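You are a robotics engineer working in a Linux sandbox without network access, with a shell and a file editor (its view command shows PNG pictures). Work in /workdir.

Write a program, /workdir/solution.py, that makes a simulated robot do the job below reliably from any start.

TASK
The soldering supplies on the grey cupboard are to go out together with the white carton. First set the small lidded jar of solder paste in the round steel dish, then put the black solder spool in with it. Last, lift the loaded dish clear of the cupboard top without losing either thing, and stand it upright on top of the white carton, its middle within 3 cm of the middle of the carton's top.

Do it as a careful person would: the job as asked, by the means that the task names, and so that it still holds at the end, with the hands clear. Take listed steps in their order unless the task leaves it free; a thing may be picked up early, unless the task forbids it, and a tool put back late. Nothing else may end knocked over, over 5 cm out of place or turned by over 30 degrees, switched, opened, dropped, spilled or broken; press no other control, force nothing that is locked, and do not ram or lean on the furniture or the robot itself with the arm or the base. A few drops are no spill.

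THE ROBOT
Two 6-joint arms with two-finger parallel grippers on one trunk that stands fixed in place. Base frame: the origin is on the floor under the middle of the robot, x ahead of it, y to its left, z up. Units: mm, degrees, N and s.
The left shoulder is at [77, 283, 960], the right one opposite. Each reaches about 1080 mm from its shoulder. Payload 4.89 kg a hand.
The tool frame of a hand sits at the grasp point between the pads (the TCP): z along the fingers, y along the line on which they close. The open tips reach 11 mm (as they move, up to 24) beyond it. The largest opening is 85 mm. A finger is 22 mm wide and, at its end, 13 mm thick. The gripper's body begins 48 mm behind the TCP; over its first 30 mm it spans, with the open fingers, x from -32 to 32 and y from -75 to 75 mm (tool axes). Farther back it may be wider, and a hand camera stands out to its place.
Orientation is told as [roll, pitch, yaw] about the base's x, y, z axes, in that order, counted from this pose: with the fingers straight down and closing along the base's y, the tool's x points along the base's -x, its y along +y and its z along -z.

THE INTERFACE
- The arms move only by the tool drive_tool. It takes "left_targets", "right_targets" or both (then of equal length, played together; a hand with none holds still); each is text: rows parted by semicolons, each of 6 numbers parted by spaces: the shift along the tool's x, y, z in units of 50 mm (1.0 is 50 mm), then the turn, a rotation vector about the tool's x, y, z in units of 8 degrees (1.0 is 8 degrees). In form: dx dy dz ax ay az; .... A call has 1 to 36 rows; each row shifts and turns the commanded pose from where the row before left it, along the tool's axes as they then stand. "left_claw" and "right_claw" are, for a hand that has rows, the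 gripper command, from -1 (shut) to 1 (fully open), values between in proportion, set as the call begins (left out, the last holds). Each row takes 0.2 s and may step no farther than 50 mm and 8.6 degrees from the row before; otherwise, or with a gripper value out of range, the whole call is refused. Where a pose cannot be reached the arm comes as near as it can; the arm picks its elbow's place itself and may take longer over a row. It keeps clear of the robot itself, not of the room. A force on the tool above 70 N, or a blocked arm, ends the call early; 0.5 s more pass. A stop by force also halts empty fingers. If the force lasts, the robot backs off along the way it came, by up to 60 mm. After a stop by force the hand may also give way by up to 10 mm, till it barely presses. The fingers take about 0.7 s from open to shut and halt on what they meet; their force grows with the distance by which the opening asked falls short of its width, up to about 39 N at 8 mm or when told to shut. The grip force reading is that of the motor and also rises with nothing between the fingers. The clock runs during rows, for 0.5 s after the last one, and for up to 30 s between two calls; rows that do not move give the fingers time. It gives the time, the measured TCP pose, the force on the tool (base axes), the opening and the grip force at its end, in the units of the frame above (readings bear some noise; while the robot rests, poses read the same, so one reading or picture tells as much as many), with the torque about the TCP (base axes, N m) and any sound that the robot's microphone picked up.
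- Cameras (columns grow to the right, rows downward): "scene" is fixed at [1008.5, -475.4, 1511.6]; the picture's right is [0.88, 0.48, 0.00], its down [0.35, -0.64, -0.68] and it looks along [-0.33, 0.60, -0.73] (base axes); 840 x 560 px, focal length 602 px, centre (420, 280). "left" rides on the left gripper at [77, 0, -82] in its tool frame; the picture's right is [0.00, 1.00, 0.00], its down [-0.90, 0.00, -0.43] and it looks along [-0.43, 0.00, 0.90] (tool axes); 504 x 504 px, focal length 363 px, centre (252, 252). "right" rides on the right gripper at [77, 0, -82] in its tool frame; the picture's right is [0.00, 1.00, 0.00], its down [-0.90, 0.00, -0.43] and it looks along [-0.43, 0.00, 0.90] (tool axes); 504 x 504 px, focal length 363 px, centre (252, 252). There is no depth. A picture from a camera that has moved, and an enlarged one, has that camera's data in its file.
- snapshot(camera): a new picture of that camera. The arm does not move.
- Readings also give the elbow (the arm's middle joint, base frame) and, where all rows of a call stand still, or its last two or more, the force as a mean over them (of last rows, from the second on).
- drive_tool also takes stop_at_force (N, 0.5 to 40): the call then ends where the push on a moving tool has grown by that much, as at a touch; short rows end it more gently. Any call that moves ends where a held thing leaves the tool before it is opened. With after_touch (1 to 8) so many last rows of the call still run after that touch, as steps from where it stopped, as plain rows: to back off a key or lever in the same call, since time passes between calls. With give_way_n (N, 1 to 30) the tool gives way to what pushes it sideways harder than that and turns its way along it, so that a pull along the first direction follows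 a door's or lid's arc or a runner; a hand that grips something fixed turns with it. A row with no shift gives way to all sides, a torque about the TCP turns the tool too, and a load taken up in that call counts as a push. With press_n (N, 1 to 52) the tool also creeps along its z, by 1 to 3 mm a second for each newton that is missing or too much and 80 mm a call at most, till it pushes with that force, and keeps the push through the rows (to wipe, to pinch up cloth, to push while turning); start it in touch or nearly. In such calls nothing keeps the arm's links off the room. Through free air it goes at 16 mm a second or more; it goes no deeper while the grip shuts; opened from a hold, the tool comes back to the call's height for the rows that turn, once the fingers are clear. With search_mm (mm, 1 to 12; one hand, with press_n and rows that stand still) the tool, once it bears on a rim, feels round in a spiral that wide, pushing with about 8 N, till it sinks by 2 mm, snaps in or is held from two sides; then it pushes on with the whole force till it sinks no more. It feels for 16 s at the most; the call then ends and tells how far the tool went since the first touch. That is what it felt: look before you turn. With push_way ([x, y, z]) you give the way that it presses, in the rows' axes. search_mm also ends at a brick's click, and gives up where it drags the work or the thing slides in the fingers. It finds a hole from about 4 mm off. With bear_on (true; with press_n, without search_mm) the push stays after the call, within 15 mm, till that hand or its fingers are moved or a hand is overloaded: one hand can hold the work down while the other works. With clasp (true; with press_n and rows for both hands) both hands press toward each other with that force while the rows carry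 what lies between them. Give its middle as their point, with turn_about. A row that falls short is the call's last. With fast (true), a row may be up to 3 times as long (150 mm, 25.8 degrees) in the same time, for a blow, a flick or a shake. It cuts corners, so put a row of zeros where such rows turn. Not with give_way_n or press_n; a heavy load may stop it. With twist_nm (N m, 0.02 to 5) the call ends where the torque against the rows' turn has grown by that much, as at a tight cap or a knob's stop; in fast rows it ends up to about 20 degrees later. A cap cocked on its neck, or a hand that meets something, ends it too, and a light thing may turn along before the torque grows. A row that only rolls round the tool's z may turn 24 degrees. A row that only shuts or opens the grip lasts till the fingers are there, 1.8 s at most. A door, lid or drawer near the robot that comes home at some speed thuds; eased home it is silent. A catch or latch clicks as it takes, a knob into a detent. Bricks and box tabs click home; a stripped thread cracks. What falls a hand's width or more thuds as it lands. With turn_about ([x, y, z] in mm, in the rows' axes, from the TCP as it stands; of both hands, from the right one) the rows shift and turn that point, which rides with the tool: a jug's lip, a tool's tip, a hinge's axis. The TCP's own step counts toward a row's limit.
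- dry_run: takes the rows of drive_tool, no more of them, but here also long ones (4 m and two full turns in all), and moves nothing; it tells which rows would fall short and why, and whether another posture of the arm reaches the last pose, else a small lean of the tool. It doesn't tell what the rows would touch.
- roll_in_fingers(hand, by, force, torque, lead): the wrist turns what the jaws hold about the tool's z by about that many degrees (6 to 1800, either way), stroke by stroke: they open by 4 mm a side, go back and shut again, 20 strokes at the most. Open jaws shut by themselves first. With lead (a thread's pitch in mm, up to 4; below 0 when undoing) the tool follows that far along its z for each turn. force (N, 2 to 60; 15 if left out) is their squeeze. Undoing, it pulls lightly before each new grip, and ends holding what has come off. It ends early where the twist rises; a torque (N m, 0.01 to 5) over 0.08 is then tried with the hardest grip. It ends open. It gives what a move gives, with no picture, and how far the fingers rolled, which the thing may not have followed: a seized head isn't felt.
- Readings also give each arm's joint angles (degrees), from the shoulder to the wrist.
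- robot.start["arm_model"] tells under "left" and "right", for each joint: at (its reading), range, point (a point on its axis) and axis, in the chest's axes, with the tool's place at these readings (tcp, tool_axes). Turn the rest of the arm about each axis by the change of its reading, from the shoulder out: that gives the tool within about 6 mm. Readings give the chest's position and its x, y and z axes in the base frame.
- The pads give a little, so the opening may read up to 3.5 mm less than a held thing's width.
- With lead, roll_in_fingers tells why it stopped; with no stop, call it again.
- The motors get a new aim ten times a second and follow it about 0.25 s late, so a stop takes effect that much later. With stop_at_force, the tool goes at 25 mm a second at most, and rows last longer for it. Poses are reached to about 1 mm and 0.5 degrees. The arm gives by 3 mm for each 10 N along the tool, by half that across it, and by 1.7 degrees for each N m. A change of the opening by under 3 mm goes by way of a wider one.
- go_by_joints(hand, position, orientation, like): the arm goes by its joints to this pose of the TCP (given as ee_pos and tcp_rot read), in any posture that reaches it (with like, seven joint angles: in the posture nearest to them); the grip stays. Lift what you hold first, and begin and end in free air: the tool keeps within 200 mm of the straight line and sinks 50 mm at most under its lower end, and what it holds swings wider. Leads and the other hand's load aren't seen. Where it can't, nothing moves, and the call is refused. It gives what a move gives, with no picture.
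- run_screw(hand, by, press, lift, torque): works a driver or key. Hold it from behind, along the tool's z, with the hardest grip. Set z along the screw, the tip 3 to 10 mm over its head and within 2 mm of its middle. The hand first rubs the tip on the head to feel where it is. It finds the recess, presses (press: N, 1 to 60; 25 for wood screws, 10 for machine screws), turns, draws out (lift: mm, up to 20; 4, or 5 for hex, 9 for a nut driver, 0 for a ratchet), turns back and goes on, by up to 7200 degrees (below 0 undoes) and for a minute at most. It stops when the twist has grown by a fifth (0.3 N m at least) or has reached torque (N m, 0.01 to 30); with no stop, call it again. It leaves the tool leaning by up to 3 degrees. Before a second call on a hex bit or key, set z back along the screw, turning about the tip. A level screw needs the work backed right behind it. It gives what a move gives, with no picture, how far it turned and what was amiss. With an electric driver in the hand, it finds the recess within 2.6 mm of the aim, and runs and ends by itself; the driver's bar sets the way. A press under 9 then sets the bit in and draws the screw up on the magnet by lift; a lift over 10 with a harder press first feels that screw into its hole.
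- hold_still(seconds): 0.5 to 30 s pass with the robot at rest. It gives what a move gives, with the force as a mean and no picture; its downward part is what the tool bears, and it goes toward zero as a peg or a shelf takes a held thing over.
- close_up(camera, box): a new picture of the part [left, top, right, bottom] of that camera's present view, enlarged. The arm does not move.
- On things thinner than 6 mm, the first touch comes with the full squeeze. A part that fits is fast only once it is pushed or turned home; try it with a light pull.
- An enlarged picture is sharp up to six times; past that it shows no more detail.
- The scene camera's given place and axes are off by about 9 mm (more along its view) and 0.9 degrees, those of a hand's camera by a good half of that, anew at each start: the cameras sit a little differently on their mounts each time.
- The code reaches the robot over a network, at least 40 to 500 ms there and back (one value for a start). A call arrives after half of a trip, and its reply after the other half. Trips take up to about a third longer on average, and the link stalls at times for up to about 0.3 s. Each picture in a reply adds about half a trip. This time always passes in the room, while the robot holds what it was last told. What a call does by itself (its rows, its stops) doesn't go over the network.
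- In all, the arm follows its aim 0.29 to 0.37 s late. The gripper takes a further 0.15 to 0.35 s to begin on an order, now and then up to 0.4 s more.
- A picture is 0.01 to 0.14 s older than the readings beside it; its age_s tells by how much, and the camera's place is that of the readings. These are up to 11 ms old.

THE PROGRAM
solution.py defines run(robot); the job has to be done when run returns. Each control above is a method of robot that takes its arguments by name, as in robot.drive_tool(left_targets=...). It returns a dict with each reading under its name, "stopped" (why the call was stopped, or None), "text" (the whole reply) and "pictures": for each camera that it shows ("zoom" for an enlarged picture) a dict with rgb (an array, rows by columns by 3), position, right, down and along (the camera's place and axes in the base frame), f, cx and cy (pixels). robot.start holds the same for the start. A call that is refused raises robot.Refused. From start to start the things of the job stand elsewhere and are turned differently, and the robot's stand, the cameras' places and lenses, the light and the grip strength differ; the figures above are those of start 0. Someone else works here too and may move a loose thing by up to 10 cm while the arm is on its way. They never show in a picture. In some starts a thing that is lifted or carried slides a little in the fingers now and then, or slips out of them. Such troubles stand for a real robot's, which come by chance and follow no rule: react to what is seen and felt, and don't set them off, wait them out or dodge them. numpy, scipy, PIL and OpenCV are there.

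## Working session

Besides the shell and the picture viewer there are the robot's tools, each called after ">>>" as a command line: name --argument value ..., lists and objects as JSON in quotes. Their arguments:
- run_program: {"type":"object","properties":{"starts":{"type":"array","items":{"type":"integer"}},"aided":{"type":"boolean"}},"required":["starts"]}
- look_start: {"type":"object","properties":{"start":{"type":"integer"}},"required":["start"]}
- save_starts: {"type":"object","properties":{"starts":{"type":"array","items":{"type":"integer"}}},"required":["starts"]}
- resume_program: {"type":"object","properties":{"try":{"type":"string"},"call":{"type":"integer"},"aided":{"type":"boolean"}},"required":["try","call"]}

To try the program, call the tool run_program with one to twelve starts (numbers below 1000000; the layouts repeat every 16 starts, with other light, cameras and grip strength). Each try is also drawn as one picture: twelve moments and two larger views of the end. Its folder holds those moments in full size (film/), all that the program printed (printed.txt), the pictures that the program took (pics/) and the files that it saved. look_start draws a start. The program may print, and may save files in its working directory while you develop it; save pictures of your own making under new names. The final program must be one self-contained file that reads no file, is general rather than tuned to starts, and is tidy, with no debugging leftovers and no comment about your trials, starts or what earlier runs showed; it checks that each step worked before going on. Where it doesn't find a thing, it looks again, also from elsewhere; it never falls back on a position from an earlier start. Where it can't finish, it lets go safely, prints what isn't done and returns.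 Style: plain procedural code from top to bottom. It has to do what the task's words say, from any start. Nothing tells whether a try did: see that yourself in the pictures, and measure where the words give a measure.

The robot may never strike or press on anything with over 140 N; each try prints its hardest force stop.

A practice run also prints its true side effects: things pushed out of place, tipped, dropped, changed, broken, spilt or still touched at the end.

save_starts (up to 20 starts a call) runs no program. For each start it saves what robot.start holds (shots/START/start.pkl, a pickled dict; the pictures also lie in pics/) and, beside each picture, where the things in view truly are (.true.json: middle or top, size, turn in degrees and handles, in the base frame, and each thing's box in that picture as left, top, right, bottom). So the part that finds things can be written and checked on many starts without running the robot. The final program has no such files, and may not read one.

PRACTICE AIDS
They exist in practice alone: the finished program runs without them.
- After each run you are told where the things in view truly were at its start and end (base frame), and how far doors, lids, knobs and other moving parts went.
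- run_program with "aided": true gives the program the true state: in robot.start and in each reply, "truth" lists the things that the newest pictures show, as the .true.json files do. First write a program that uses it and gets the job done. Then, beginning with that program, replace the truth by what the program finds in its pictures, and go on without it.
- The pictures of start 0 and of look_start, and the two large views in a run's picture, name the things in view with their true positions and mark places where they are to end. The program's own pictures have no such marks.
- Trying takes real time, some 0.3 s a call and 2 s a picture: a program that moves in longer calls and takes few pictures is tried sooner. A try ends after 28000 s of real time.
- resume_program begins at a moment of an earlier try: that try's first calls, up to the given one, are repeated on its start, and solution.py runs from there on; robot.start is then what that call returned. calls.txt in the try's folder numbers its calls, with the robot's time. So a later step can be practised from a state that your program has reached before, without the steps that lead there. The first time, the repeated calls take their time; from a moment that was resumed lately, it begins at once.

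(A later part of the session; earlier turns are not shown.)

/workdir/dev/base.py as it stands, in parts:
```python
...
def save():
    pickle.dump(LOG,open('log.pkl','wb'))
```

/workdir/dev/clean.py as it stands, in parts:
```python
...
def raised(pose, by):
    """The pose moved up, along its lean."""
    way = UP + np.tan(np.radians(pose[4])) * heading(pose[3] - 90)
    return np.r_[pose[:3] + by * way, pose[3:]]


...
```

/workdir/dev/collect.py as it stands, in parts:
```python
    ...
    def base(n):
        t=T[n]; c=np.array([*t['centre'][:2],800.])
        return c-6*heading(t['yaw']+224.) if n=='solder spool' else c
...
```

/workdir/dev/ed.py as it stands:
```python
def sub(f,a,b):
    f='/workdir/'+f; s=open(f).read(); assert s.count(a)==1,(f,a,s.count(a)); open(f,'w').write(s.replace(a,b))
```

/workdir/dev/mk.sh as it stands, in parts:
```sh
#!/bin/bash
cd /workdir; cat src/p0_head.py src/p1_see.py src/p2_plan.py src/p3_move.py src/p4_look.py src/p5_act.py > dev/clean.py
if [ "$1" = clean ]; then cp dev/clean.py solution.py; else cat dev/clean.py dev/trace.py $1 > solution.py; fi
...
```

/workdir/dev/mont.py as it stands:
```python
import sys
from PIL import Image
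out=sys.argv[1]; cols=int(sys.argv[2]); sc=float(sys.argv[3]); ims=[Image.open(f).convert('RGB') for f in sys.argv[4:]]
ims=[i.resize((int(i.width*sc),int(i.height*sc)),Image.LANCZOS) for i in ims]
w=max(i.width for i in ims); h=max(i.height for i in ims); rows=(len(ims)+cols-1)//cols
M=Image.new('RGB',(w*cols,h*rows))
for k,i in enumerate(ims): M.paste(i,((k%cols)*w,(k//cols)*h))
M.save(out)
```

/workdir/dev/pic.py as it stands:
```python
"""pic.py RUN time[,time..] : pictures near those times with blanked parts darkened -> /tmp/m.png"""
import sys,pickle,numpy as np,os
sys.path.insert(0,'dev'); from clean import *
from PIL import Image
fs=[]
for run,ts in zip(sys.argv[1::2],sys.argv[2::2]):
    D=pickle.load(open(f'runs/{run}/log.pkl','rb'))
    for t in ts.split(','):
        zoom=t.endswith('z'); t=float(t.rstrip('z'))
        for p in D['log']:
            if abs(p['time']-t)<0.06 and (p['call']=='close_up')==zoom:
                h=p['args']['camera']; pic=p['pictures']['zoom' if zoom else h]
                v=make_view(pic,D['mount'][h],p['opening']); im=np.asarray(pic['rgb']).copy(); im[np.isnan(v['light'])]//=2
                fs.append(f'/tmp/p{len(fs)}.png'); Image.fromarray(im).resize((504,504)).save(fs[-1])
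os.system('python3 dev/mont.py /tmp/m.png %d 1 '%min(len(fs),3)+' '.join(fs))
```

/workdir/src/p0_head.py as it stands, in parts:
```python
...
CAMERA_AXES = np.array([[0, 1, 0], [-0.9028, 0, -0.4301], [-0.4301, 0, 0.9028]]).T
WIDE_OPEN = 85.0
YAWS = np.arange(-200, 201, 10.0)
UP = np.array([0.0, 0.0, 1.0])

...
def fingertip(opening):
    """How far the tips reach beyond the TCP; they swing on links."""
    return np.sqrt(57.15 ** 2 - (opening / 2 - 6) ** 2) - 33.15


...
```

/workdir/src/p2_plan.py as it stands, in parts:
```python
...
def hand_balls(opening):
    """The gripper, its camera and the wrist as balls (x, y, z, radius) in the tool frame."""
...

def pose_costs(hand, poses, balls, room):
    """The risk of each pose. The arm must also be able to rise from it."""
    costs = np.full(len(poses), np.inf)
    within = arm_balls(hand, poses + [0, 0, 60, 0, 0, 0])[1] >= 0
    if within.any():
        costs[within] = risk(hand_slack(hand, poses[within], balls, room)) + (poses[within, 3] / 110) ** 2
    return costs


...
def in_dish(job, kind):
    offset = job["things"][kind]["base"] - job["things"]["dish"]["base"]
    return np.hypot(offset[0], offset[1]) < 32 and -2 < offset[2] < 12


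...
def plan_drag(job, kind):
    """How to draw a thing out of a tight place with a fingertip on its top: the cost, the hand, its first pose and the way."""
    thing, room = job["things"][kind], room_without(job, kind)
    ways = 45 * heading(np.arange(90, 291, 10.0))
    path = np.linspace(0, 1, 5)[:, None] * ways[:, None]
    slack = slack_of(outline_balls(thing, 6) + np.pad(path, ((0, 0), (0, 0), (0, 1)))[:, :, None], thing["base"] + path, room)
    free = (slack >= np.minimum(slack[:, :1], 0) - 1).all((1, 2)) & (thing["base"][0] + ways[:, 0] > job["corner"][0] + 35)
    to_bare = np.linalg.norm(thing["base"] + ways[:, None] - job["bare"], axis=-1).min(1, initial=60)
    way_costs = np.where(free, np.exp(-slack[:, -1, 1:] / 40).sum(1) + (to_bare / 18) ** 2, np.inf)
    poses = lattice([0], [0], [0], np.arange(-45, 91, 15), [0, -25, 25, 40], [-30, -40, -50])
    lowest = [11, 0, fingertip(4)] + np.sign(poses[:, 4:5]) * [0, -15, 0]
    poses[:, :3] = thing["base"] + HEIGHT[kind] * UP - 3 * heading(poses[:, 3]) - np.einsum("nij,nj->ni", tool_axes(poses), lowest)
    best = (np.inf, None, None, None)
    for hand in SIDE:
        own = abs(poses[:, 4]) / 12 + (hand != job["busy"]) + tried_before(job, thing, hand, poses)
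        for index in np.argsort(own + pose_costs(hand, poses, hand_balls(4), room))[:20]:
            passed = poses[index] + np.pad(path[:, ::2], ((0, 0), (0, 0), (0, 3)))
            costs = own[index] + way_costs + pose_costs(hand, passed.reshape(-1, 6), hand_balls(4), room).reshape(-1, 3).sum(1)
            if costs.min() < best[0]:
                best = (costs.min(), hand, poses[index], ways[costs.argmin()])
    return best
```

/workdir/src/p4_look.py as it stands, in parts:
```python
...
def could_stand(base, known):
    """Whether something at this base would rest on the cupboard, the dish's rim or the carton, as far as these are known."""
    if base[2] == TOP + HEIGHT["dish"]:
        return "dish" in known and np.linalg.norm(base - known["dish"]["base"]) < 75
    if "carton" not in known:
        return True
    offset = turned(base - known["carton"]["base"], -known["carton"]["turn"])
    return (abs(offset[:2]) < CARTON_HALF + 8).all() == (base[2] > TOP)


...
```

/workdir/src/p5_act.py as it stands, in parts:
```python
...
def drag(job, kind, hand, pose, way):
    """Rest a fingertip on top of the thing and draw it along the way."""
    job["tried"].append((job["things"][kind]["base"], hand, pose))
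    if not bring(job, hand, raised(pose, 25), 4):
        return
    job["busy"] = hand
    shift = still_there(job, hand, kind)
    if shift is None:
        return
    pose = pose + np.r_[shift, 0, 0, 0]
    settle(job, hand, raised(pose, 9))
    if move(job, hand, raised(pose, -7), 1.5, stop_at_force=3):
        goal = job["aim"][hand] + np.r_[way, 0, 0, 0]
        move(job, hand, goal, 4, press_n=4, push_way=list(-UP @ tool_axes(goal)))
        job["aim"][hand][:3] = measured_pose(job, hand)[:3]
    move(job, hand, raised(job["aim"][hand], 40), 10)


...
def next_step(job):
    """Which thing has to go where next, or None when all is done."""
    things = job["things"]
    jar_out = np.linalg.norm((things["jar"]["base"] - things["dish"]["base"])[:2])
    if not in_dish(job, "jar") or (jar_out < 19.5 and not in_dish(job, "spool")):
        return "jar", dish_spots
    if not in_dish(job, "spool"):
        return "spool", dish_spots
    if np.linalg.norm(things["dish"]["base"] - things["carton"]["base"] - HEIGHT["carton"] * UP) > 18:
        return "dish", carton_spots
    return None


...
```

View /tmp/m.png

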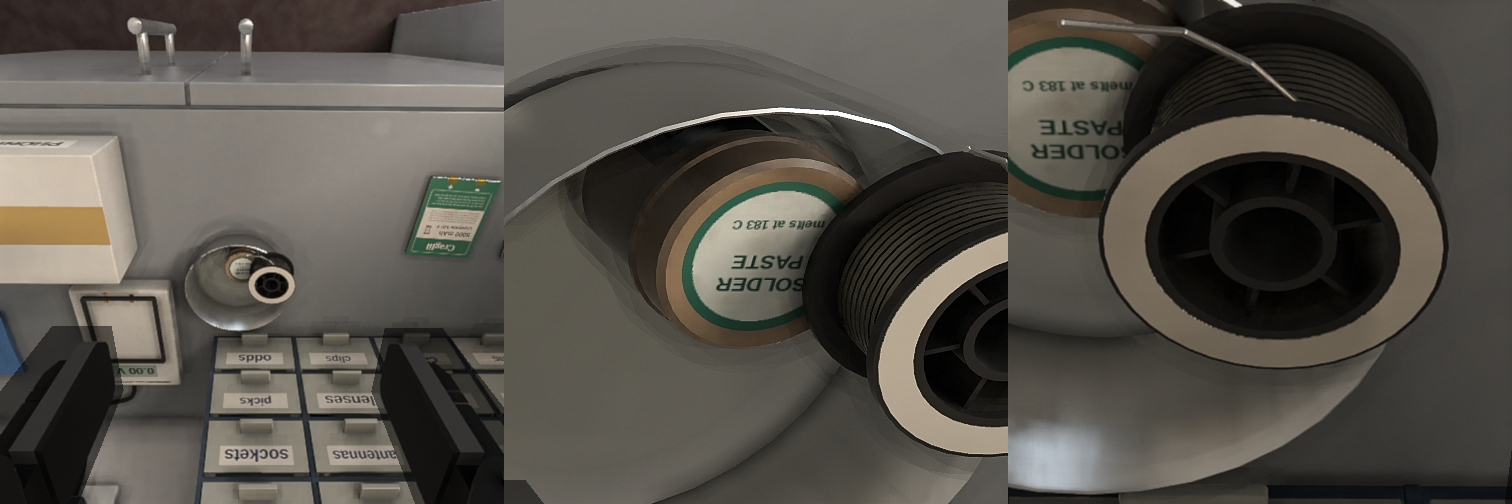

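```bash
cd /workdir && ls runs/027_start162/film; awk '$2>100 && $2<135' runs/027_start162/calls.txt; python3 dev/pic.py 027_start162 101.8,114.7,114.7z; awk '$1+0>113 && $1+0<127' runs/027_start162/trace.txt | cut -c1-220; grep -h -B3 "drag spool -> None" runs/01[5-9]*/trace.txt runs/024*/trace.txt | grep drive | cut -c1-100
```

```text
00_0s.png
01_13s.png
02_30s.png
03_41s.png
04_54s.png
05_74s.png
06_88s.png
07_111s.png
08_124s.png
09_141s.png
10_169s.png
11_187s.png
71 100.8 s drive_tool
72 101.8 s drive_tool
73 101.8 s snapshot
74 102.6 s close_up
75 110.7 s drive_tool
76 114.7 s drive_tool
77 114.8 s snapshot
78 115.0 s close_up
79 116.4 s drive_tool
80 117.3 s drive_tool
81 118.3 s drive_tool
82 121.0 s drive_tool
83 124.1 s drive_tool
84 125.9 s drive_tool
85 129.0 s drive_tool
86 130.9 s drive_tool
87 131.9 s drive_tool
88 132.0 s snapshot
89 133.0 s close_up
90 133.7 s close_up
114.7    TRUTH ('jar', [824.0, 52.0, 818.0], -99.0, 0) ('dish', [849.0, 48.0, 818.0], -89.0, 0) ('spool', [827.0, 115.0, 815.0], -176.0, 0) ('screens', [830.0, -140.0, 830.0], -90.0, 0)
114.7 measure_round spool [821.8 110.6 799.8] -> ([823.2 109.9 800.2] 0.90) 
114.7 still_there spool -> [1.4 -0.7 0.3] 
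118.3 settle  -> None 
118.3    drive left [812.6, 116.4, 842.6] [-0.1, -50.1, -30.0] F [0.8, -0.8, -0.1] open 0.7 stopped in row 11 (left hand): the force on the tool changed by as much as was asked; the 
121.0    drive left [789.4, 154.8, 839.2] [-0.2, -50.3, -30.0] F [-0.2, -1.0, 4.1] open 0.5 
125.9 drag spool -> None 
 86.9    drive left [667.4, 205.4, 847.0] [0.5, -40.1, -0.5] F [-0.1, -0.3, 1.9] open 5.0 stopped in
 89.6    drive left [622.0, 204.9, 846.8] [0.5, -40.2, -0.5] F [1.0, 1.1, 4.2] open 4.5 
126.8    drive left [951.9, 218.2, 845.9] [0.3, -40.2, 14.5] F [-0.2, -0.2, 0.4] open 2.8 stopped in
129.6    drive left [913.4, 240.3, 847.2] [0.2, -40.3, 14.5] F [0.7, -0.2, 3.0] open 3.8 
101.3    drive left [667.0, 203.9, 846.5] [0.0, -40.0, -0.1] F [0.1, 0.5, -0.1] open 0.1 stopped in 
103.7    drive left [622.8, 204.2, 847.3] [-0.1, -40.3, -0.1] F [0.3, -0.5, 3.8] open 2.1 
 98.3    drive left [667.2, 205.5, 847.2] [0.3, -39.9, -0.1] F [-0.8, 0.1, 1.3] open 3.7 stopped in 
100.6    drive left [622.4, 204.9, 847.2] [0.4, -40.4, -0.2] F [2.0, 0.5, 3.1] open 3.7 
 71.2    drive left [988.4, 29.0, 845.7] [-0.3, -40.1, -14.6] F [-0.8, 0.0, 0.6] open 2.2 stopped in
 74.2    drive left [954.1, 58.6, 846.4] [-0.1, -40.4, -14.7] F [0.8, -0.9, 5.0] open 2.4 
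 81.7    drive left [951.9, 218.9, 846.3] [-0.2, -39.8, 15.4] F [0.0, 0.1, 0.9] open 2.6 stopped in 
 84.4    drive left [908.8, 203.7, 847.1] [-0.4, -40.0, 15.5] F [-0.1, -0.3, 4.3] open 4.1 
 88.7    drive left [662.8, 203.5, 845.1] [-0.2, -50.3, 0.1] F [-0.4, -0.1, 0.0] open 4.1 stopped in
 91.3    drive left [618.8, 194.8, 845.4] [-0.3, -50.5, 0.1] F [0.0, 0.1, 4.2] open 4.5 
 68.0    drive left [988.2, 30.0, 847.2] [-0.1, -39.8, -15.2] F [0.0, 0.0, 0.8] open 4.3 stopped in 
 70.4    drive left [953.7, 59.5, 847.0] [-0.1, -40.0, -15.2] F [-0.5, -0.5, 3.8] open 4.3 
 81.3    drive left [948.8, 216.4, 844.7] [-0.4, -50.0, 15.2] F [0.3, 0.3, 1.1] open 2.9 stopped in 
 83.9    drive left [914.9, 187.9, 845.2] [-0.6, -50.2, 15.5] F [0.7, 0.0, 3.9] open 3.7 
```

View /tmp/m.png

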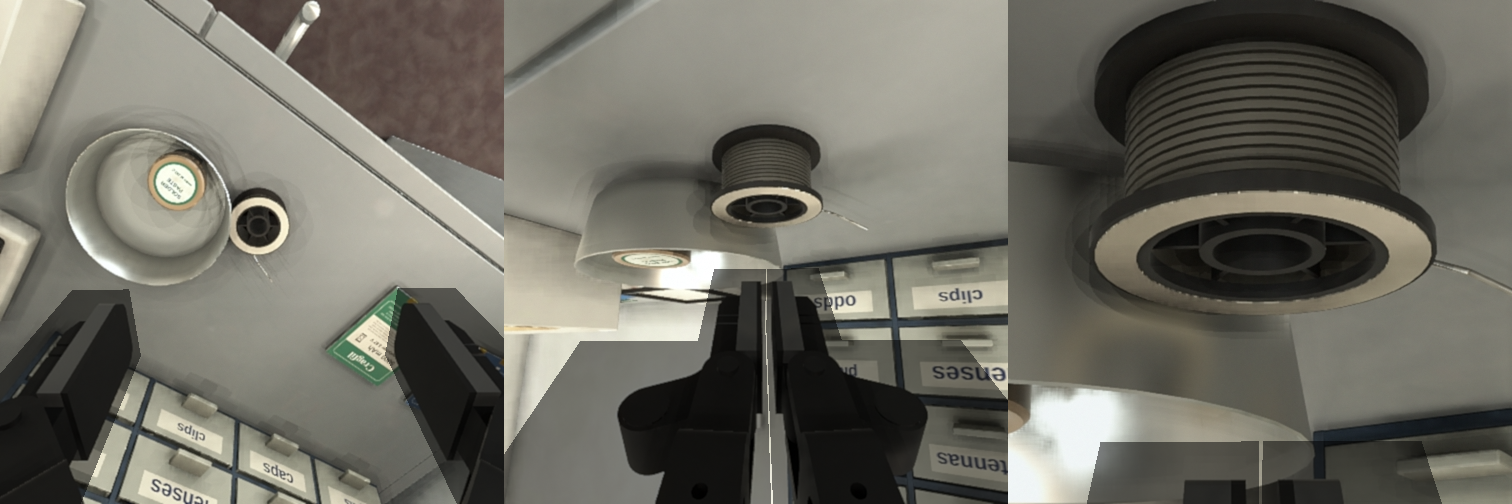

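```bash
cd /workdir && python3 -c "
from PIL import Image
im=Image.open('runs/027_start162/film/08_124s.png'); print(im.size); w,h=im.size
im.crop((int(w*.35),int(h*.1),int(w*.85),int(h*.75))).resize((1260,1092),Image.LANCZOS).save('/tmp/m.png')"
```

```text
(640, 400)
```

View /tmp/m.png

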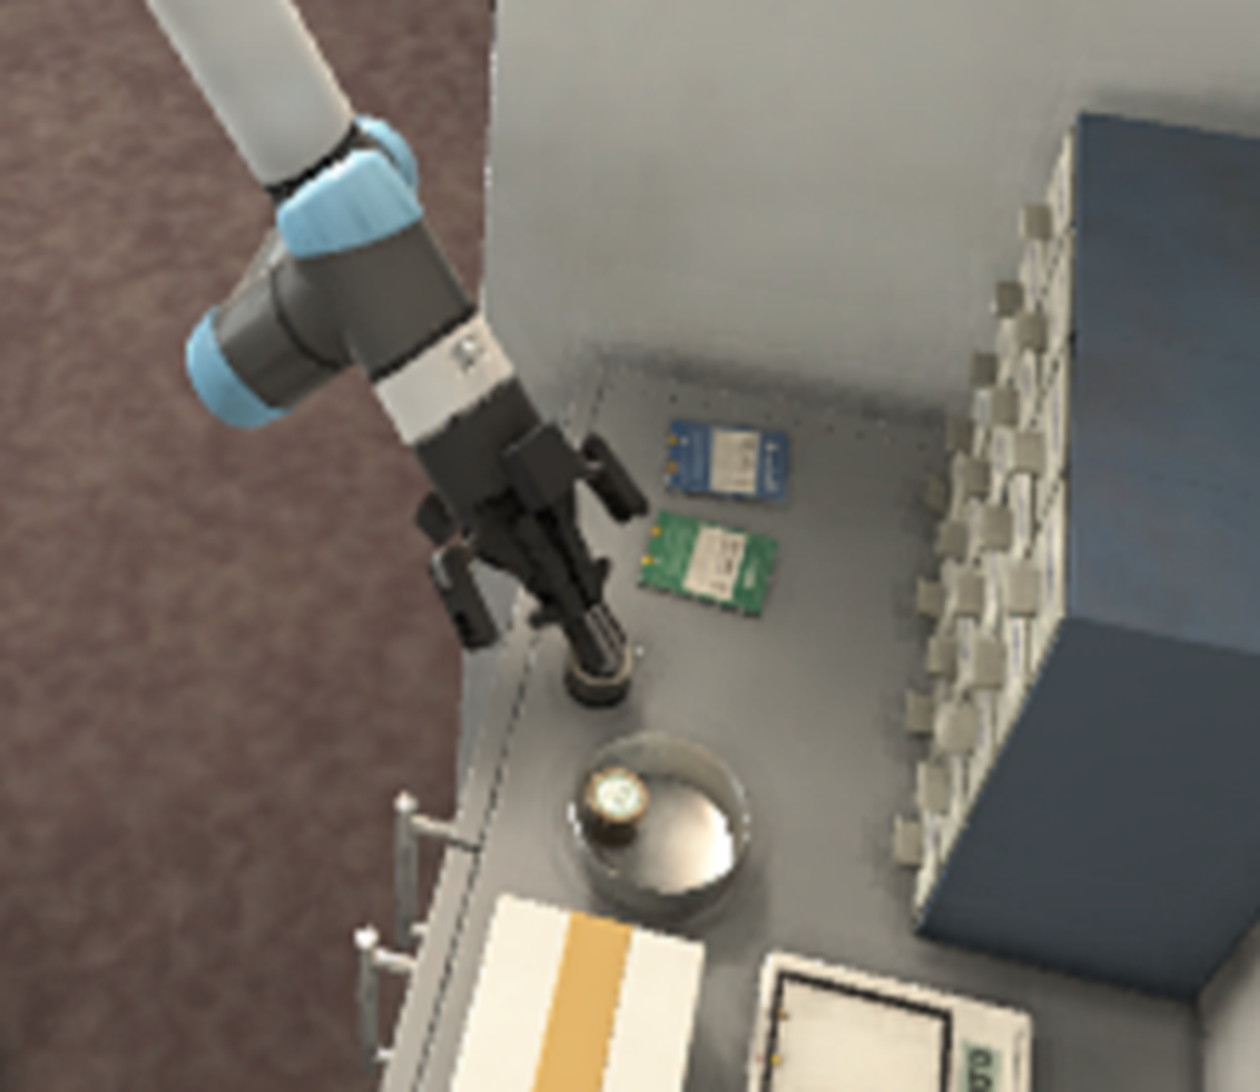

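```bash
cd /workdir && python3 - <<'EOF'
import sys,re; sys.path.insert(0,'dev')
from ed import sub
sub('src/p0_head.py', '''WIDE_OPEN = 85.0
''', '''WIDE_OPEN = 85.0
DRAG_OPENING = 11.0  # the two tips together are then too wide for the spool's hollow top
''')
sub('src/p2_plan.py', '''    lowest = [11, 0, fingertip(4)] + np.sign(poses[:, 4:5]) * [0, -15, 0]
''', '''    balls = hand_balls(DRAG_OPENING)
    lowest = [11, 0, fingertip(DRAG_OPENING)] + np.sign(poses[:, 4:5]) * [0, -13 - DRAG_OPENING / 2, 0]
''')
sub('src/p2_plan.py', 'pose_costs(hand, poses, hand_balls(4), room)', 'pose_costs(hand, poses, balls, room)')
sub('src/p2_plan.py', 'passed.reshape(-1, 6), hand_balls(4), room)', 'passed.reshape(-1, 6), balls, room)')
sub('src/p5_act.py', 'raised(pose, 25), 4):', 'raised(pose, 25), DRAG_OPENING):')
sub('src/p4_look.py', '''        return "dish" in known and np.linalg.norm(base - known["dish"]["base"]) < 75
''', '''        return "dish" in known and known["dish"]["base"][2] < base[2] and np.linalg.norm(base - known["dish"]["base"]) < 75
''')
sub('src/p5_act.py', '''    jar_out = np.linalg.norm((things["jar"]["base"] - things["dish"]["base"])[:2])
    if not in_dish(job, "jar") or (jar_out < 19.5 and not in_dish(job, "spool")):
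''', '''    jar_out, spool_out = (np.linalg.norm((things[kind]["base"] - things["dish"]["base"])[:2]) for kind in ("jar", "spool"))
    if not in_dish(job, "jar") or (jar_out < 19.5 and spool_out > 55):
''')
EOF
dev/mk.sh; timeout 500 python3 dev/t6.py 3 11 13 9 14 | cut -c1-330
```

```text
1161 solution.py
3 True jar>dish l p-10 y0>-10 o13 r24 c3.4 3s R1/1 0s | drag l [ 15.   0. -40.] [-28.9 -34.5] cinf/inf/2.0 R1 4s | spool>dish l p-20 y50>-10 o13 r17 c7.9 2s R1/1 0s | dish>cart l p-10 y0>0 o13 l-8 c1.8 1s R1/1 0s
11 True jar>dish l p-10 y0>-10 o13 r24 c3.4 7s R1/1 0s | drag l [  0.   0. -40.] [-42.3 -15.4] cinf/inf/3.1 R2 1s | spool>dish l p-10 y-20>-30 o13 r18 c6.5 3s R1/1 0s | dish>cart l p0 y-30>-30 o7 l-8 c4.0 2s R1/1 0s
13 True jar>dish l p-20 y-10>-10 o13 r24 c3.9 1s R1/1 0s | drag l [-15.   0. -40.] [-39.   22.5] cinf/inf/2.2 R1 2s | spool>tabl l p-20 y-60>70 o13 r155 cinf/9.4/1.2 7s R1/1 0s | spool>dish l p-20 y-20>-30 o13 r18 c6.9 3s R1/1 0s | dish>cart l p-30 y-30>-20 o7 l-8 c5.6 1s R1/1 0s
9 True jar>dish l p-10 y0>-10 o13 r24 c3.6 2s R1/1 0s | spool>tabl l p40 y-90>-70 o13 r153 cinf/8.4/11.6 6s R1/1 0s | spool>dish l p-10 y-10>-30 o13 r16 c5.6 4s R1/1 0s | dish>cart l p-10 y-20>0 o13 l-8 c3.3 1s R1/1 0s
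14 True jar>dish l p-10 y0>-10 o13 r24 c3.4 3s R1/1 0s | spool>tabl l p-30 y30>0 o13 r115 cinf/7.6/12.2 6s R1/1 0s | spool>dish l p-10 y-30>10 o13 r18 c5.1 2s R1/1 0s | dish>cart l p-10 y10>10 o13 l-8 c3.5 1s R1/1 0s
```

>>> run_program --starts '[163,171,173,179,187,189,195,203,205]' --aided true

```text
start 163: the program ran to its end; ended at 187 s after 144 calls; force stops 0; side effects: none; picture: runs/028_start163/film.png
truly, at the start (base frame, mm): solder paste jar middle [920.0, 150.0, 814.0], turned -90.0 degrees; steel dish middle [805.0, 62.0, 818.0], turned 11.0 degrees; solder spool middle [962.0, 214.0, 815.0], turned 57.0 degrees; sealed carton of phone screens middle [830.0, -140.0, 830.0], turned -90.0 degrees; blue keypad phone middle [830.0, -310.0, 806.0], turned -90.0 degrees; flat battery middle [850.0, 260.0, 802.0], turned -94.0 degrees; new battery middle [850.0, 350.0, 802.0], turned -84.0 degrees
truly, at the end (base frame, mm): solder paste jar middle [805.0, -138.0, 878.0], turned -94.0 degrees; steel dish middle [829.0, -139.0, 878.0], turned 17.0 degrees; solder spool middle [843.0, -140.0, 879.0], turned 16.0 degrees; sealed carton of phone screens middle [830.0, -140.0, 830.0], turned -90.0 degrees
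truly, parts that move: buzzers drawer slides from 0 (shut) to 113 (open) mm: 0 at the start, 0 to 0 on the way, 0 at the end; shields drawer slides from 0 (shut) to 113 (open) mm: -0 at the start, -0 to -0 on the way, -0 at the end; speakers drawer slides from 0 (shut) to 113 (open) mm: -0 at the start, -0 to -0 on the way, -0 at the end; flex strips drawer slides from 0 (shut) to 113 (open) mm: 0 at the start, 0 to 0 on the way, 0 at the end; sockets drawer slides from 0 (shut) to 113 (open) mm: -0 at the start, -0 to -0 on the way, -0 at the end; antennas drawer slides from 0 (shut) to 113 (open) mm: -0 at the start, -0 to -0 on the way, -0 at the end; picks drawer slides from 0 (shut) to 113 (open) mm: 0 at the start, 0 to 0 on the way, 0 at the end; sim trays drawer slides from 0 (shut) to 113 (open) mm: 0 at the start, 0 to 0 on the way, 0 at the end
The jar and the spool are in the dish, and the dish stands on the middle of the carton.

start 171: the program ran to its end; ended at 212 s after 134 calls; force stops 0; side effects: none; picture: runs/028_start171/film.png
truly, at the start (base frame, mm): solder paste jar middle [620.0, 150.0, 814.0], turned -90.0 degrees; steel dish middle [512.0, 41.0, 818.0], turned 91.0 degrees; solder spool middle [673.0, 209.0, 815.0], turned -90.0 degrees; sealed carton of phone screens middle [500.0, -150.0, 830.0], turned 91.0 degrees; buzzers drawer middle [769.0, 77.0, 1026.0], slid to 0.0 (shut 0.0, open 113.0); shields drawer middle [769.0, 77.0, 974.0], slid to -0.0 (shut 0.0, open 113.0); battery charger plug middle [843.0, -120.0, 930.0], turned -90.0 degrees; battery charger middle [690.0, -60.0, 813.0], turned -90.0 degrees; blue keypad phone middle [530.0, -310.0, 806.0], turned -90.0 degrees; flat battery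 middle [550.0, 260.0, 802.0], turned -94.0 degrees; sockets drawer middle [769.0, 77.0, 922.0], slid to -0.0 (shut 0.0, open 113.0); wiping cloth middle [694.0, -272.0, 803.0]; new battery middle [550.0, 350.0, 802.0], turned -84.0 degrees; sim trays drawer middle [769.0, 255.0, 1026.0], slid to 0.0 (shut 0.0, open 113.0); speakers drawer middle [769.0, 166.0, 1026.0], slid to -0.0 (shut 0.0, open 113.0); screws drawer middle [769.0, 344.0, 1026.0], slid to 0.0 (shut 0.0, open 113.0)
truly, at the end (base frame, mm): solder paste jar middle [475.0, -144.0, 878.0], turned -101.0 degrees; steel dish middle [500.0, -149.0, 878.0], turned 91.0 degrees; solder spool middle [510.0, -152.0, 879.0], turned -99.0 degrees; sealed carton of phone screens middle [500.0, -150.0, 830.0], turned 91.0 degrees; lid middle [475.0, -144.0, 889.0], turned -101.0 degrees; blue keypad phone middle [530.0, -310.0, 806.0], turned -90.0 degrees; flat battery middle [550.0, 260.0, 802.0], turned -94.0 degrees; new battery middle [550.0, 350.0, 802.0], turned -84.0 degrees; sim trays drawer middle [769.0, 255.0, 1026.0], slid to 0.0 (shut 0.0, open 113.0); speakers drawer middle [769.0, 166.0, 1026.0], slid to -0.0 (shut 0.0, open 113.0); ports drawer middle [769.0, 255.0, 974.0], slid to 0.0 (shut 0.0, open 113.0); screws drawer middle [769.0, 344.0, 1026.0], slid to 0.0 (shut 0.0, open 113.0); wiping cloth middle [694.0, -272.0, 803.0]; flex strips drawer middle [769.0, 166.0, 974.0], slid to 0.0 (shut 0.0, open 113.0)
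truly, parts that move: buzzers drawer slides from 0 (shut) to 113 (open) mm: 0 at the start, 0 to 0 on the way, 0 at the end; shields drawer slides from 0 (shut) to 113 (open) mm: -0 at the start, -0 to -0 on the way, -0 at the end; sockets drawer slides from 0 (shut) to 113 (open) mm: -0 at the start, -0 to -0 on the way, -0 at the end; sim trays drawer slides from 0 (shut) to 113 (open) mm: 0 at the start, 0 to 0 on the way, 0 at the end; speakers drawer slides from 0 (shut) to 113 (open) mm: -0 at the start, -0 to -0 on the way, -0 at the end; screws drawer slides from 0 (shut) to 113 (open) mm: 0 at the start, 0 to 0 on the way, 0 at the end; ports drawer slides from 0 (shut) to 113 (open) mm: 0 at the start, 0 to 0 on the way, 0 at the end; flex strips drawer slides from 0 (shut) to 113 (open) mm: 0 at the start, 0 to 0 on the way, 0 at the end
The jar and the spool are in the dish, and the dish stands on the middle of the carton.

start 173: the program ran to its end; ended at 207 s after 140 calls; force stops 0; side effects: none; picture: runs/028_start173/film.png
truly, at the start (base frame, mm): solder paste jar middle [970.0, 100.0, 814.0], turned -90.0 degrees; steel dish middle [899.0, -25.0, 818.0], turned -91.0 degrees; solder spool middle [1004.0, 27.0, 815.0], turned 140.0 degrees; sealed carton of phone screens middle [857.0, -202.0, 830.0], turned 100.0 degrees; blue keypad phone middle [880.0, -360.0, 806.0], turned -90.0 degrees
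truly, at the end (base frame, mm): solder paste jar middle [873.0, -189.0, 878.0], turned -99.0 degrees; steel dish middle [854.0, -205.0, 878.0], turned -130.0 degrees; solder spool middle [846.0, -209.0, 879.0], turned 130.0 degrees; sealed carton of phone screens middle [857.0, -202.0, 830.0], turned 100.0 degrees
truly, parts that move: buzzers drawer slides from 0 (shut) to 113 (open) mm: 0 at the start, 0 to 0 on the way, 0 at the end; shields drawer slides from 0 (shut) to 113 (open) mm: -0 at the start, -0 to -0 on the way, -0 at the end; speakers drawer slides from 0 (shut) to 113 (open) mm: -0 at the start, -0 to -0 on the way, -0 at the end; flex strips drawer slides from 0 (shut) to 113 (open) mm: 0 at the start, 0 to 0 on the way, 0 at the end; sockets drawer slides from 0 (shut) to 113 (open) mm: -0 at the start, -0 to -0 on the way, -0 at the end; antennas drawer slides from 0 (shut) to 113 (open) mm: -0 at the start, -0 to -0 on the way, -0 at the end; picks drawer slides from 0 (shut) to 113 (open) mm: 0 at the start, 0 to 0 on the way, 0 at the end; sim trays drawer slides from 0 (shut) to 113 (open) mm: 0 at the start, 0 to 0 on the way, 0 at the end
The jar and the spool are in the dish, and the dish stands on the middle of the carton.

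start 179: the program ran to its end; ended at 165 s after 120 calls; force stops 0; side effects: none; picture: runs/028_start179/film.png
truly, at the start (base frame, mm): solder paste jar middle [920.0, 150.0, 814.0], turned -90.0 degrees; steel dish middle [805.0, 62.0, 818.0], turned 11.0 degrees; solder spool middle [962.0, 214.0, 815.0], turned 57.0 degrees; sealed carton of phone screens middle [830.0, -140.0, 830.0], turned -90.0 degrees; blue keypad phone middle [830.0, -310.0, 806.0], turned -90.0 degrees
truly, at the end (base frame, mm): solder paste jar middle [808.0, -139.0, 878.0], turned -95.0 degrees; steel dish middle [833.0, -140.0, 878.0], turned 21.0 degrees; solder spool middle [847.0, -140.0, 879.0], turned 12.0 degrees; sealed carton of phone screens middle [830.0, -140.0, 830.0], turned -90.0 degrees
truly, parts that move: buzzers drawer slides from 0 (shut) to 113 (open) mm: 0 at the start, 0 to 0 on the way, 0 at the end; shields drawer slides from 0 (shut) to 113 (open) mm: -0 at the start, -0 to -0 on the way, -0 at the end; speakers drawer slides from 0 (shut) to 113 (open) mm: -0 at the start, -0 to -0 on the way, -0 at the end; flex strips drawer slides from 0 (shut) to 113 (open) mm: 0 at the start, 0 to 0 on the way, 0 at the end; sockets drawer slides from 0 (shut) to 113 (open) mm: -0 at the start, -0 to -0 on the way, -0 at the end; antennas drawer slides from 0 (shut) to 113 (open) mm: -0 at the start, -0 to -0 on the way, -0 at the end; picks drawer slides from 0 (shut) to 113 (open) mm: 0 at the start, 0 to 0 on the way, 0 at the end; sim trays drawer slides from 0 (shut) to 113 (open) mm: 0 at the start, 0 to 0 on the way, 0 at the end
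The jar and the spool are in the dish, and the dish stands on the middle of the carton.

start 187: the program ran to its end; ended at 177 s after 134 calls; force stops 0; side effects: none; picture: runs/028_start187/film.png
truly, at the start (base frame, mm): solder paste jar middle [620.0, 150.0, 814.0], turned -90.0 degrees; steel dish middle [512.0, 41.0, 818.0], turned 91.0 degrees; solder spool middle [673.0, 209.0, 815.0], turned -90.0 degrees; sealed carton of phone screens middle [500.0, -150.0, 830.0], turned 91.0 degrees; buzzers drawer middle [769.0, 76.0, 1026.0], slid to 0.0 (shut 0.0, open 113.0); battery charger middle [690.0, -60.0, 813.0], turned -90.0 degrees; shields drawer middle [769.0, 76.0, 974.0], slid to -0.0 (shut 0.0, open 113.0); flat battery middle [550.0, 260.0, 802.0], turned -94.0 degrees; lid middle [620.0, 150.0, 825.0], turned -90.0 degrees; battery charger plug middle [843.0, -120.0, 930.0], turned -90.0 degrees; earphone socket middle [765.0, 62.0, 915.0], turned 22.0 degrees; sockets drawer middle [769.0, 76.0, 922.0], slid to -0.0 (shut 0.0, open 113.0); blue keypad phone middle [530.0, -310.0, 806.0], turned -90.0 degrees; speakers drawer middle [769.0, 165.0, 1026.0], slid to -0.0 (shut 0.0, open 113.0); new battery middle [550.0, 350.0, 802.0], turned -84.0 degrees; wiping cloth middle [694.0, -273.0, 803.0]
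truly, at the end (base frame, mm): solder paste jar middle [474.0, -143.0, 878.0], turned -117.0 degrees; steel dish middle [498.0, -150.0, 878.0], turned 84.0 degrees; solder spool middle [510.0, -153.0, 879.0], turned -101.0 degrees; sealed carton of phone screens middle [500.0, -150.0, 830.0], turned 91.0 degrees; lid middle [474.0, -143.0, 889.0], turned -117.0 degrees; blue keypad phone middle [530.0, -310.0, 806.0], turned -90.0 degrees; flat battery middle [550.0, 260.0, 802.0], turned -94.0 degrees; new battery middle [550.0, 350.0, 802.0], turned -84.0 degrees; sim trays drawer middle [769.0, 254.0, 1026.0], slid to 0.0 (shut 0.0, open 113.0); speakers drawer middle [769.0, 165.0, 1026.0], slid to -0.0 (shut 0.0, open 113.0); ports drawer middle [769.0, 254.0, 974.0], slid to 0.0 (shut 0.0, open 113.0); screws drawer middle [769.0, 343.0, 1026.0], slid to 0.0 (shut 0.0, open 113.0); wiping cloth middle [694.0, -273.0, 803.0]
truly, parts that move: buzzers drawer slides from 0 (shut) to 113 (open) mm: 0 at the start, 0 to 0 on the way, 0 at the end; shields drawer slides from 0 (shut) to 113 (open) mm: -0 at the start, -0 to -0 on the way, -0 at the end; sockets drawer slides from 0 (shut) to 113 (open) mm: -0 at the start, -0 to -0 on the way, -0 at the end; speakers drawer slides from 0 (shut) to 113 (open) mm: -0 at the start, -0 to -0 on the way, -0 at the end; sim trays drawer slides from 0 (shut) to 113 (open) mm: 0 at the start, 0 to 0 on the way, 0 at the end; flex strips drawer slides from 0 (shut) to 113 (open) mm: 0 at the start, 0 to 0 on the way, 0 at the end; ports drawer slides from 0 (shut) to 113 (open) mm: 0 at the start, 0 to 0 on the way, 0 at the end; antennas drawer slides from 0 (shut) to 113 (open) mm: -0 at the start, -0 to -0 on the way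, -0 at the end
The jar and the spool are in the dish, and the dish stands on the middle of the carton.

start 189: the program ran to its end; ended at 274 s after 162 calls; force stops 0; side effects: none; picture: runs/028_start189/film.png
truly, at the start (base frame, mm): solder paste jar middle [970.0, 100.0, 814.0], turned -90.0 degrees; steel dish middle [899.0, -25.0, 818.0], turned -91.0 degrees; solder spool middle [1004.0, 27.0, 815.0], turned 140.0 degrees; sealed carton of phone screens middle [857.0, -202.0, 830.0], turned 100.0 degrees; new battery middle [900.0, 300.0, 802.0], turned -84.0 degrees; flat battery middle [900.0, 210.0, 802.0], turned -94.0 degrees
truly, at the end (base frame, mm): solder paste jar middle [836.0, -197.0, 878.0], turned -89.0 degrees; steel dish middle [859.0, -201.0, 878.0], turned -90.0 degrees; solder spool middle [872.0, -205.0, 879.0], turned -91.0 degrees; sealed carton of phone screens middle [857.0, -202.0, 830.0], turned 100.0 degrees
truly, parts that move: buzzers drawer slides from 0 (shut) to 113 (open) mm: 0 at the start, 0 to 0 on the way, 0 at the end; shields drawer slides from 0 (shut) to 113 (open) mm: -0 at the start, -0 to -0 on the way, -0 at the end; speakers drawer slides from 0 (shut) to 113 (open) mm: -0 at the start, -0 to -0 on the way, -0 at the end; flex strips drawer slides from 0 (shut) to 113 (open) mm: 0 at the start, 0 to 0 on the way, 0 at the end; sockets drawer slides from 0 (shut) to 113 (open) mm: -0 at the start, -0 to -0 on the way, -0 at the end; antennas drawer slides from 0 (shut) to 113 (open) mm: -0 at the start, -0 to -0 on the way, -0 at the end; picks drawer slides from 0 (shut) to 113 (open) mm: 0 at the start, 0 to 0 on the way, 0 at the end; sim trays drawer slides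 from 0 (shut) to 113 (open) mm: 0 at the start, 0 to 0 on the way, 0 at the end
The jar and the spool are in the dish, and the dish stands on the middle of the carton.

start 195: the program ran to its end; ended at 212 s after 161 calls; force stops 0; side effects: none; picture: runs/028_start195/film.png
truly, at the start (base frame, mm): solder paste jar middle [920.0, 150.0, 814.0], turned -90.0 degrees; steel dish middle [805.0, 62.0, 818.0], turned 11.0 degrees; solder spool middle [962.0, 214.0, 815.0], turned 57.0 degrees; sealed carton of phone screens middle [830.0, -140.0, 830.0], turned -90.0 degrees; flat battery middle [850.0, 260.0, 802.0], turned -94.0 degrees; new battery middle [850.0, 350.0, 802.0], turned -84.0 degrees; lid middle [920.0, 150.0, 825.0], turned -90.0 degrees; sim trays drawer middle [1069.0, 254.0, 1026.0], slid to 0.0 (shut 0.0, open 113.0); screws drawer middle [1069.0, 343.0, 1026.0], slid to 0.0 (shut 0.0, open 113.0); blue keypad phone middle [830.0, -310.0, 806.0], turned -90.0 degrees
truly, at the end (base frame, mm): solder paste jar middle [810.0, -136.0, 878.0], turned -93.0 degrees; steel dish middle [834.0, -138.0, 878.0], turned 22.0 degrees; solder spool middle [848.0, -139.0, 879.0], turned 14.0 degrees; sealed carton of phone screens middle [830.0, -140.0, 830.0], turned -90.0 degrees
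truly, parts that move: sim trays drawer slides from 0 (shut) to 113 (open) mm: 0 at the start, 0 to 0 on the way, 0 at the end; screws drawer slides from 0 (shut) to 113 (open) mm: 0 at the start, 0 to 0 on the way, 0 at the end; buzzers drawer slides from 0 (shut) to 113 (open) mm: 0 at the start, 0 to 0 on the way, 0 at the end; shields drawer slides from 0 (shut) to 113 (open) mm: -0 at the start, -0 to -0 on the way, -0 at the end; speakers drawer slides from 0 (shut) to 113 (open) mm: -0 at the start, -0 to -0 on the way, -0 at the end; flex strips drawer slides from 0 (shut) to 113 (open) mm: 0 at the start, 0 to 0 on the way, 0 at the end; sockets drawer slides from 0 (shut) to 113 (open) mm: -0 at the start, -0 to -0 on the way, -0 at the end; antennas drawer slides from 0 (shut) to 113 (open) mm: -0 at the start, -0 to -0 on the way, -0 at the end
The jar and the spool are in the dish, and the dish stands on the middle of the carton.

start 203: the program ran to its end; ended at 210 s after 127 calls; force stops 0; side effects: none; picture: runs/028_start203/film.png
truly, at the start (base frame, mm): solder paste jar middle [620.0, 150.0, 814.0], turned -90.0 degrees; steel dish middle [512.0, 41.0, 818.0], turned 91.0 degrees; solder spool middle [673.0, 209.0, 815.0], turned -90.0 degrees; sealed carton of phone screens middle [500.0, -150.0, 830.0], turned 91.0 degrees; blue keypad phone middle [530.0, -310.0, 806.0], turned -90.0 degrees; buzzers drawer middle [769.0, 77.0, 1026.0], slid to 0.0 (shut 0.0, open 113.0); flat battery middle [550.0, 260.0, 802.0], turned -94.0 degrees; battery charger plug middle [843.0, -120.0, 930.0], turned -90.0 degrees; sim trays drawer middle [769.0, 255.0, 1026.0], slid to 0.0 (shut 0.0, open 113.0); thin shield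 can middle [765.0, 63.0, 965.0], turned -126.0 degrees; speakers drawer middle [769.0, 166.0, 1026.0], slid to -0.0 (shut 0.0, open 113.0); wiping cloth middle [694.0, -272.0, 803.0]; battery charger middle [690.0, -60.0, 813.0], turned -90.0 degrees; shields drawer middle [769.0, 77.0, 974.0], slid to -0.0 (shut 0.0, open 113.0); screws drawer middle [769.0, 344.0, 1026.0], slid to 0.0 (shut 0.0, open 113.0); new battery middle [550.0, 350.0, 802.0], turned -84.0 degrees
truly, at the end (base frame, mm): solder paste jar middle [476.0, -145.0, 878.0], turned -89.0 degrees; steel dish middle [500.0, -150.0, 878.0], turned 91.0 degrees; solder spool middle [511.0, -153.0, 879.0], turned -100.0 degrees; sealed carton of phone screens middle [500.0, -150.0, 830.0], turned 91.0 degrees; lid middle [476.0, -145.0, 889.0], turned -89.0 degrees; blue keypad phone middle [530.0, -310.0, 806.0], turned -90.0 degrees; flat battery middle [550.0, 260.0, 802.0], turned -94.0 degrees; new battery middle [550.0, 350.0, 802.0], turned -84.0 degrees; sim trays drawer middle [769.0, 255.0, 1026.0], slid to 0.0 (shut 0.0, open 113.0); speakers drawer middle [769.0, 166.0, 1026.0], slid to -0.0 (shut 0.0, open 113.0); ports drawer middle [769.0, 255.0, 974.0], slid to 0.0 (shut 0.0, open 113.0); screws drawer middle [769.0, 344.0, 1026.0], slid to 0.0 (shut 0.0, open 113.0); flex strips drawer middle [769.0, 166.0, 974.0], slid to 0.0 (shut 0.0, open 113.0); wiping cloth middle [694.0, -272.0, 803.0]
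truly, parts that move: buzzers drawer slides from 0 (shut) to 113 (open) mm: 0 at the start, 0 to 0 on the way, 0 at the end; sim trays drawer slides from 0 (shut) to 113 (open) mm: 0 at the start, 0 to 0 on the way, 0 at the end; speakers drawer slides from 0 (shut) to 113 (open) mm: -0 at the start, -0 to -0 on the way, -0 at the end; shields drawer slides from 0 (shut) to 113 (open) mm: -0 at the start, -0 to -0 on the way, -0 at the end; screws drawer slides from 0 (shut) to 113 (open) mm: 0 at the start, 0 to 0 on the way, 0 at the end; ports drawer slides from 0 (shut) to 113 (open) mm: 0 at the start, 0 to 0 on the way, 0 at the end; flex strips drawer slides from 0 (shut) to 113 (open) mm: 0 at the start, 0 to 0 on the way, 0 at the end; cameras drawer slides from 0 (shut) to 113 (open) mm: -0 at the start, -0 to -0 on the way, -0 at the end
The jar and the spool are in the dish, and the dish stands on the middle of the carton.

start 205: the program ran to its end; ended at 242 s after 132 calls; force stops 0; side effects: none; picture: runs/028_start205/film.png
truly, at the start (base frame, mm): solder paste jar middle [970.0, 100.0, 814.0], turned -90.0 degrees; steel dish middle [899.0, -25.0, 818.0], turned -91.0 degrees; solder spool middle [1004.0, 27.0, 815.0], turned 140.0 degrees; sealed carton of phone screens middle [857.0, -202.0, 830.0], turned 100.0 degrees; new battery middle [900.0, 300.0, 802.0], turned -84.0 degrees; flat battery middle [900.0, 210.0, 802.0], turned -94.0 degrees
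truly, at the end (base frame, mm): solder paste jar middle [833.0, -199.0, 878.0], turned -84.0 degrees; steel dish middle [858.0, -201.0, 878.0], turned -84.0 degrees; solder spool middle [869.0, -201.0, 879.0], turned -87.0 degrees; sealed carton of phone screens middle [857.0, -202.0, 830.0], turned 100.0 degrees
truly, parts that move: buzzers drawer slides from 0 (shut) to 113 (open) mm: 0 at the start, 0 to 0 on the way, 0 at the end; shields drawer slides from 0 (shut) to 113 (open) mm: -0 at the start, -0 to -0 on the way, -0 at the end; speakers drawer slides from 0 (shut) to 113 (open) mm: -0 at the start, -0 to -0 on the way, -0 at the end; flex strips drawer slides from 0 (shut) to 113 (open) mm: 0 at the start, 0 to 0 on the way, 0 at the end; sockets drawer slides from 0 (shut) to 113 (open) mm: -0 at the start, -0 to -0 on the way, -0 at the end; antennas drawer slides from 0 (shut) to 113 (open) mm: -0 at the start, -0 to -0 on the way, -0 at the end; picks drawer slides from 0 (shut) to 113 (open) mm: 0 at the start, 0 to 0 on the way, 0 at the end; sim trays drawer slides from 0 (shut) to 113 (open) mm: 0 at the start, 0 to 0 on the way, 0 at the end
The jar and the spool are in the dish, and the dish stands on the middle of the carton.
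```

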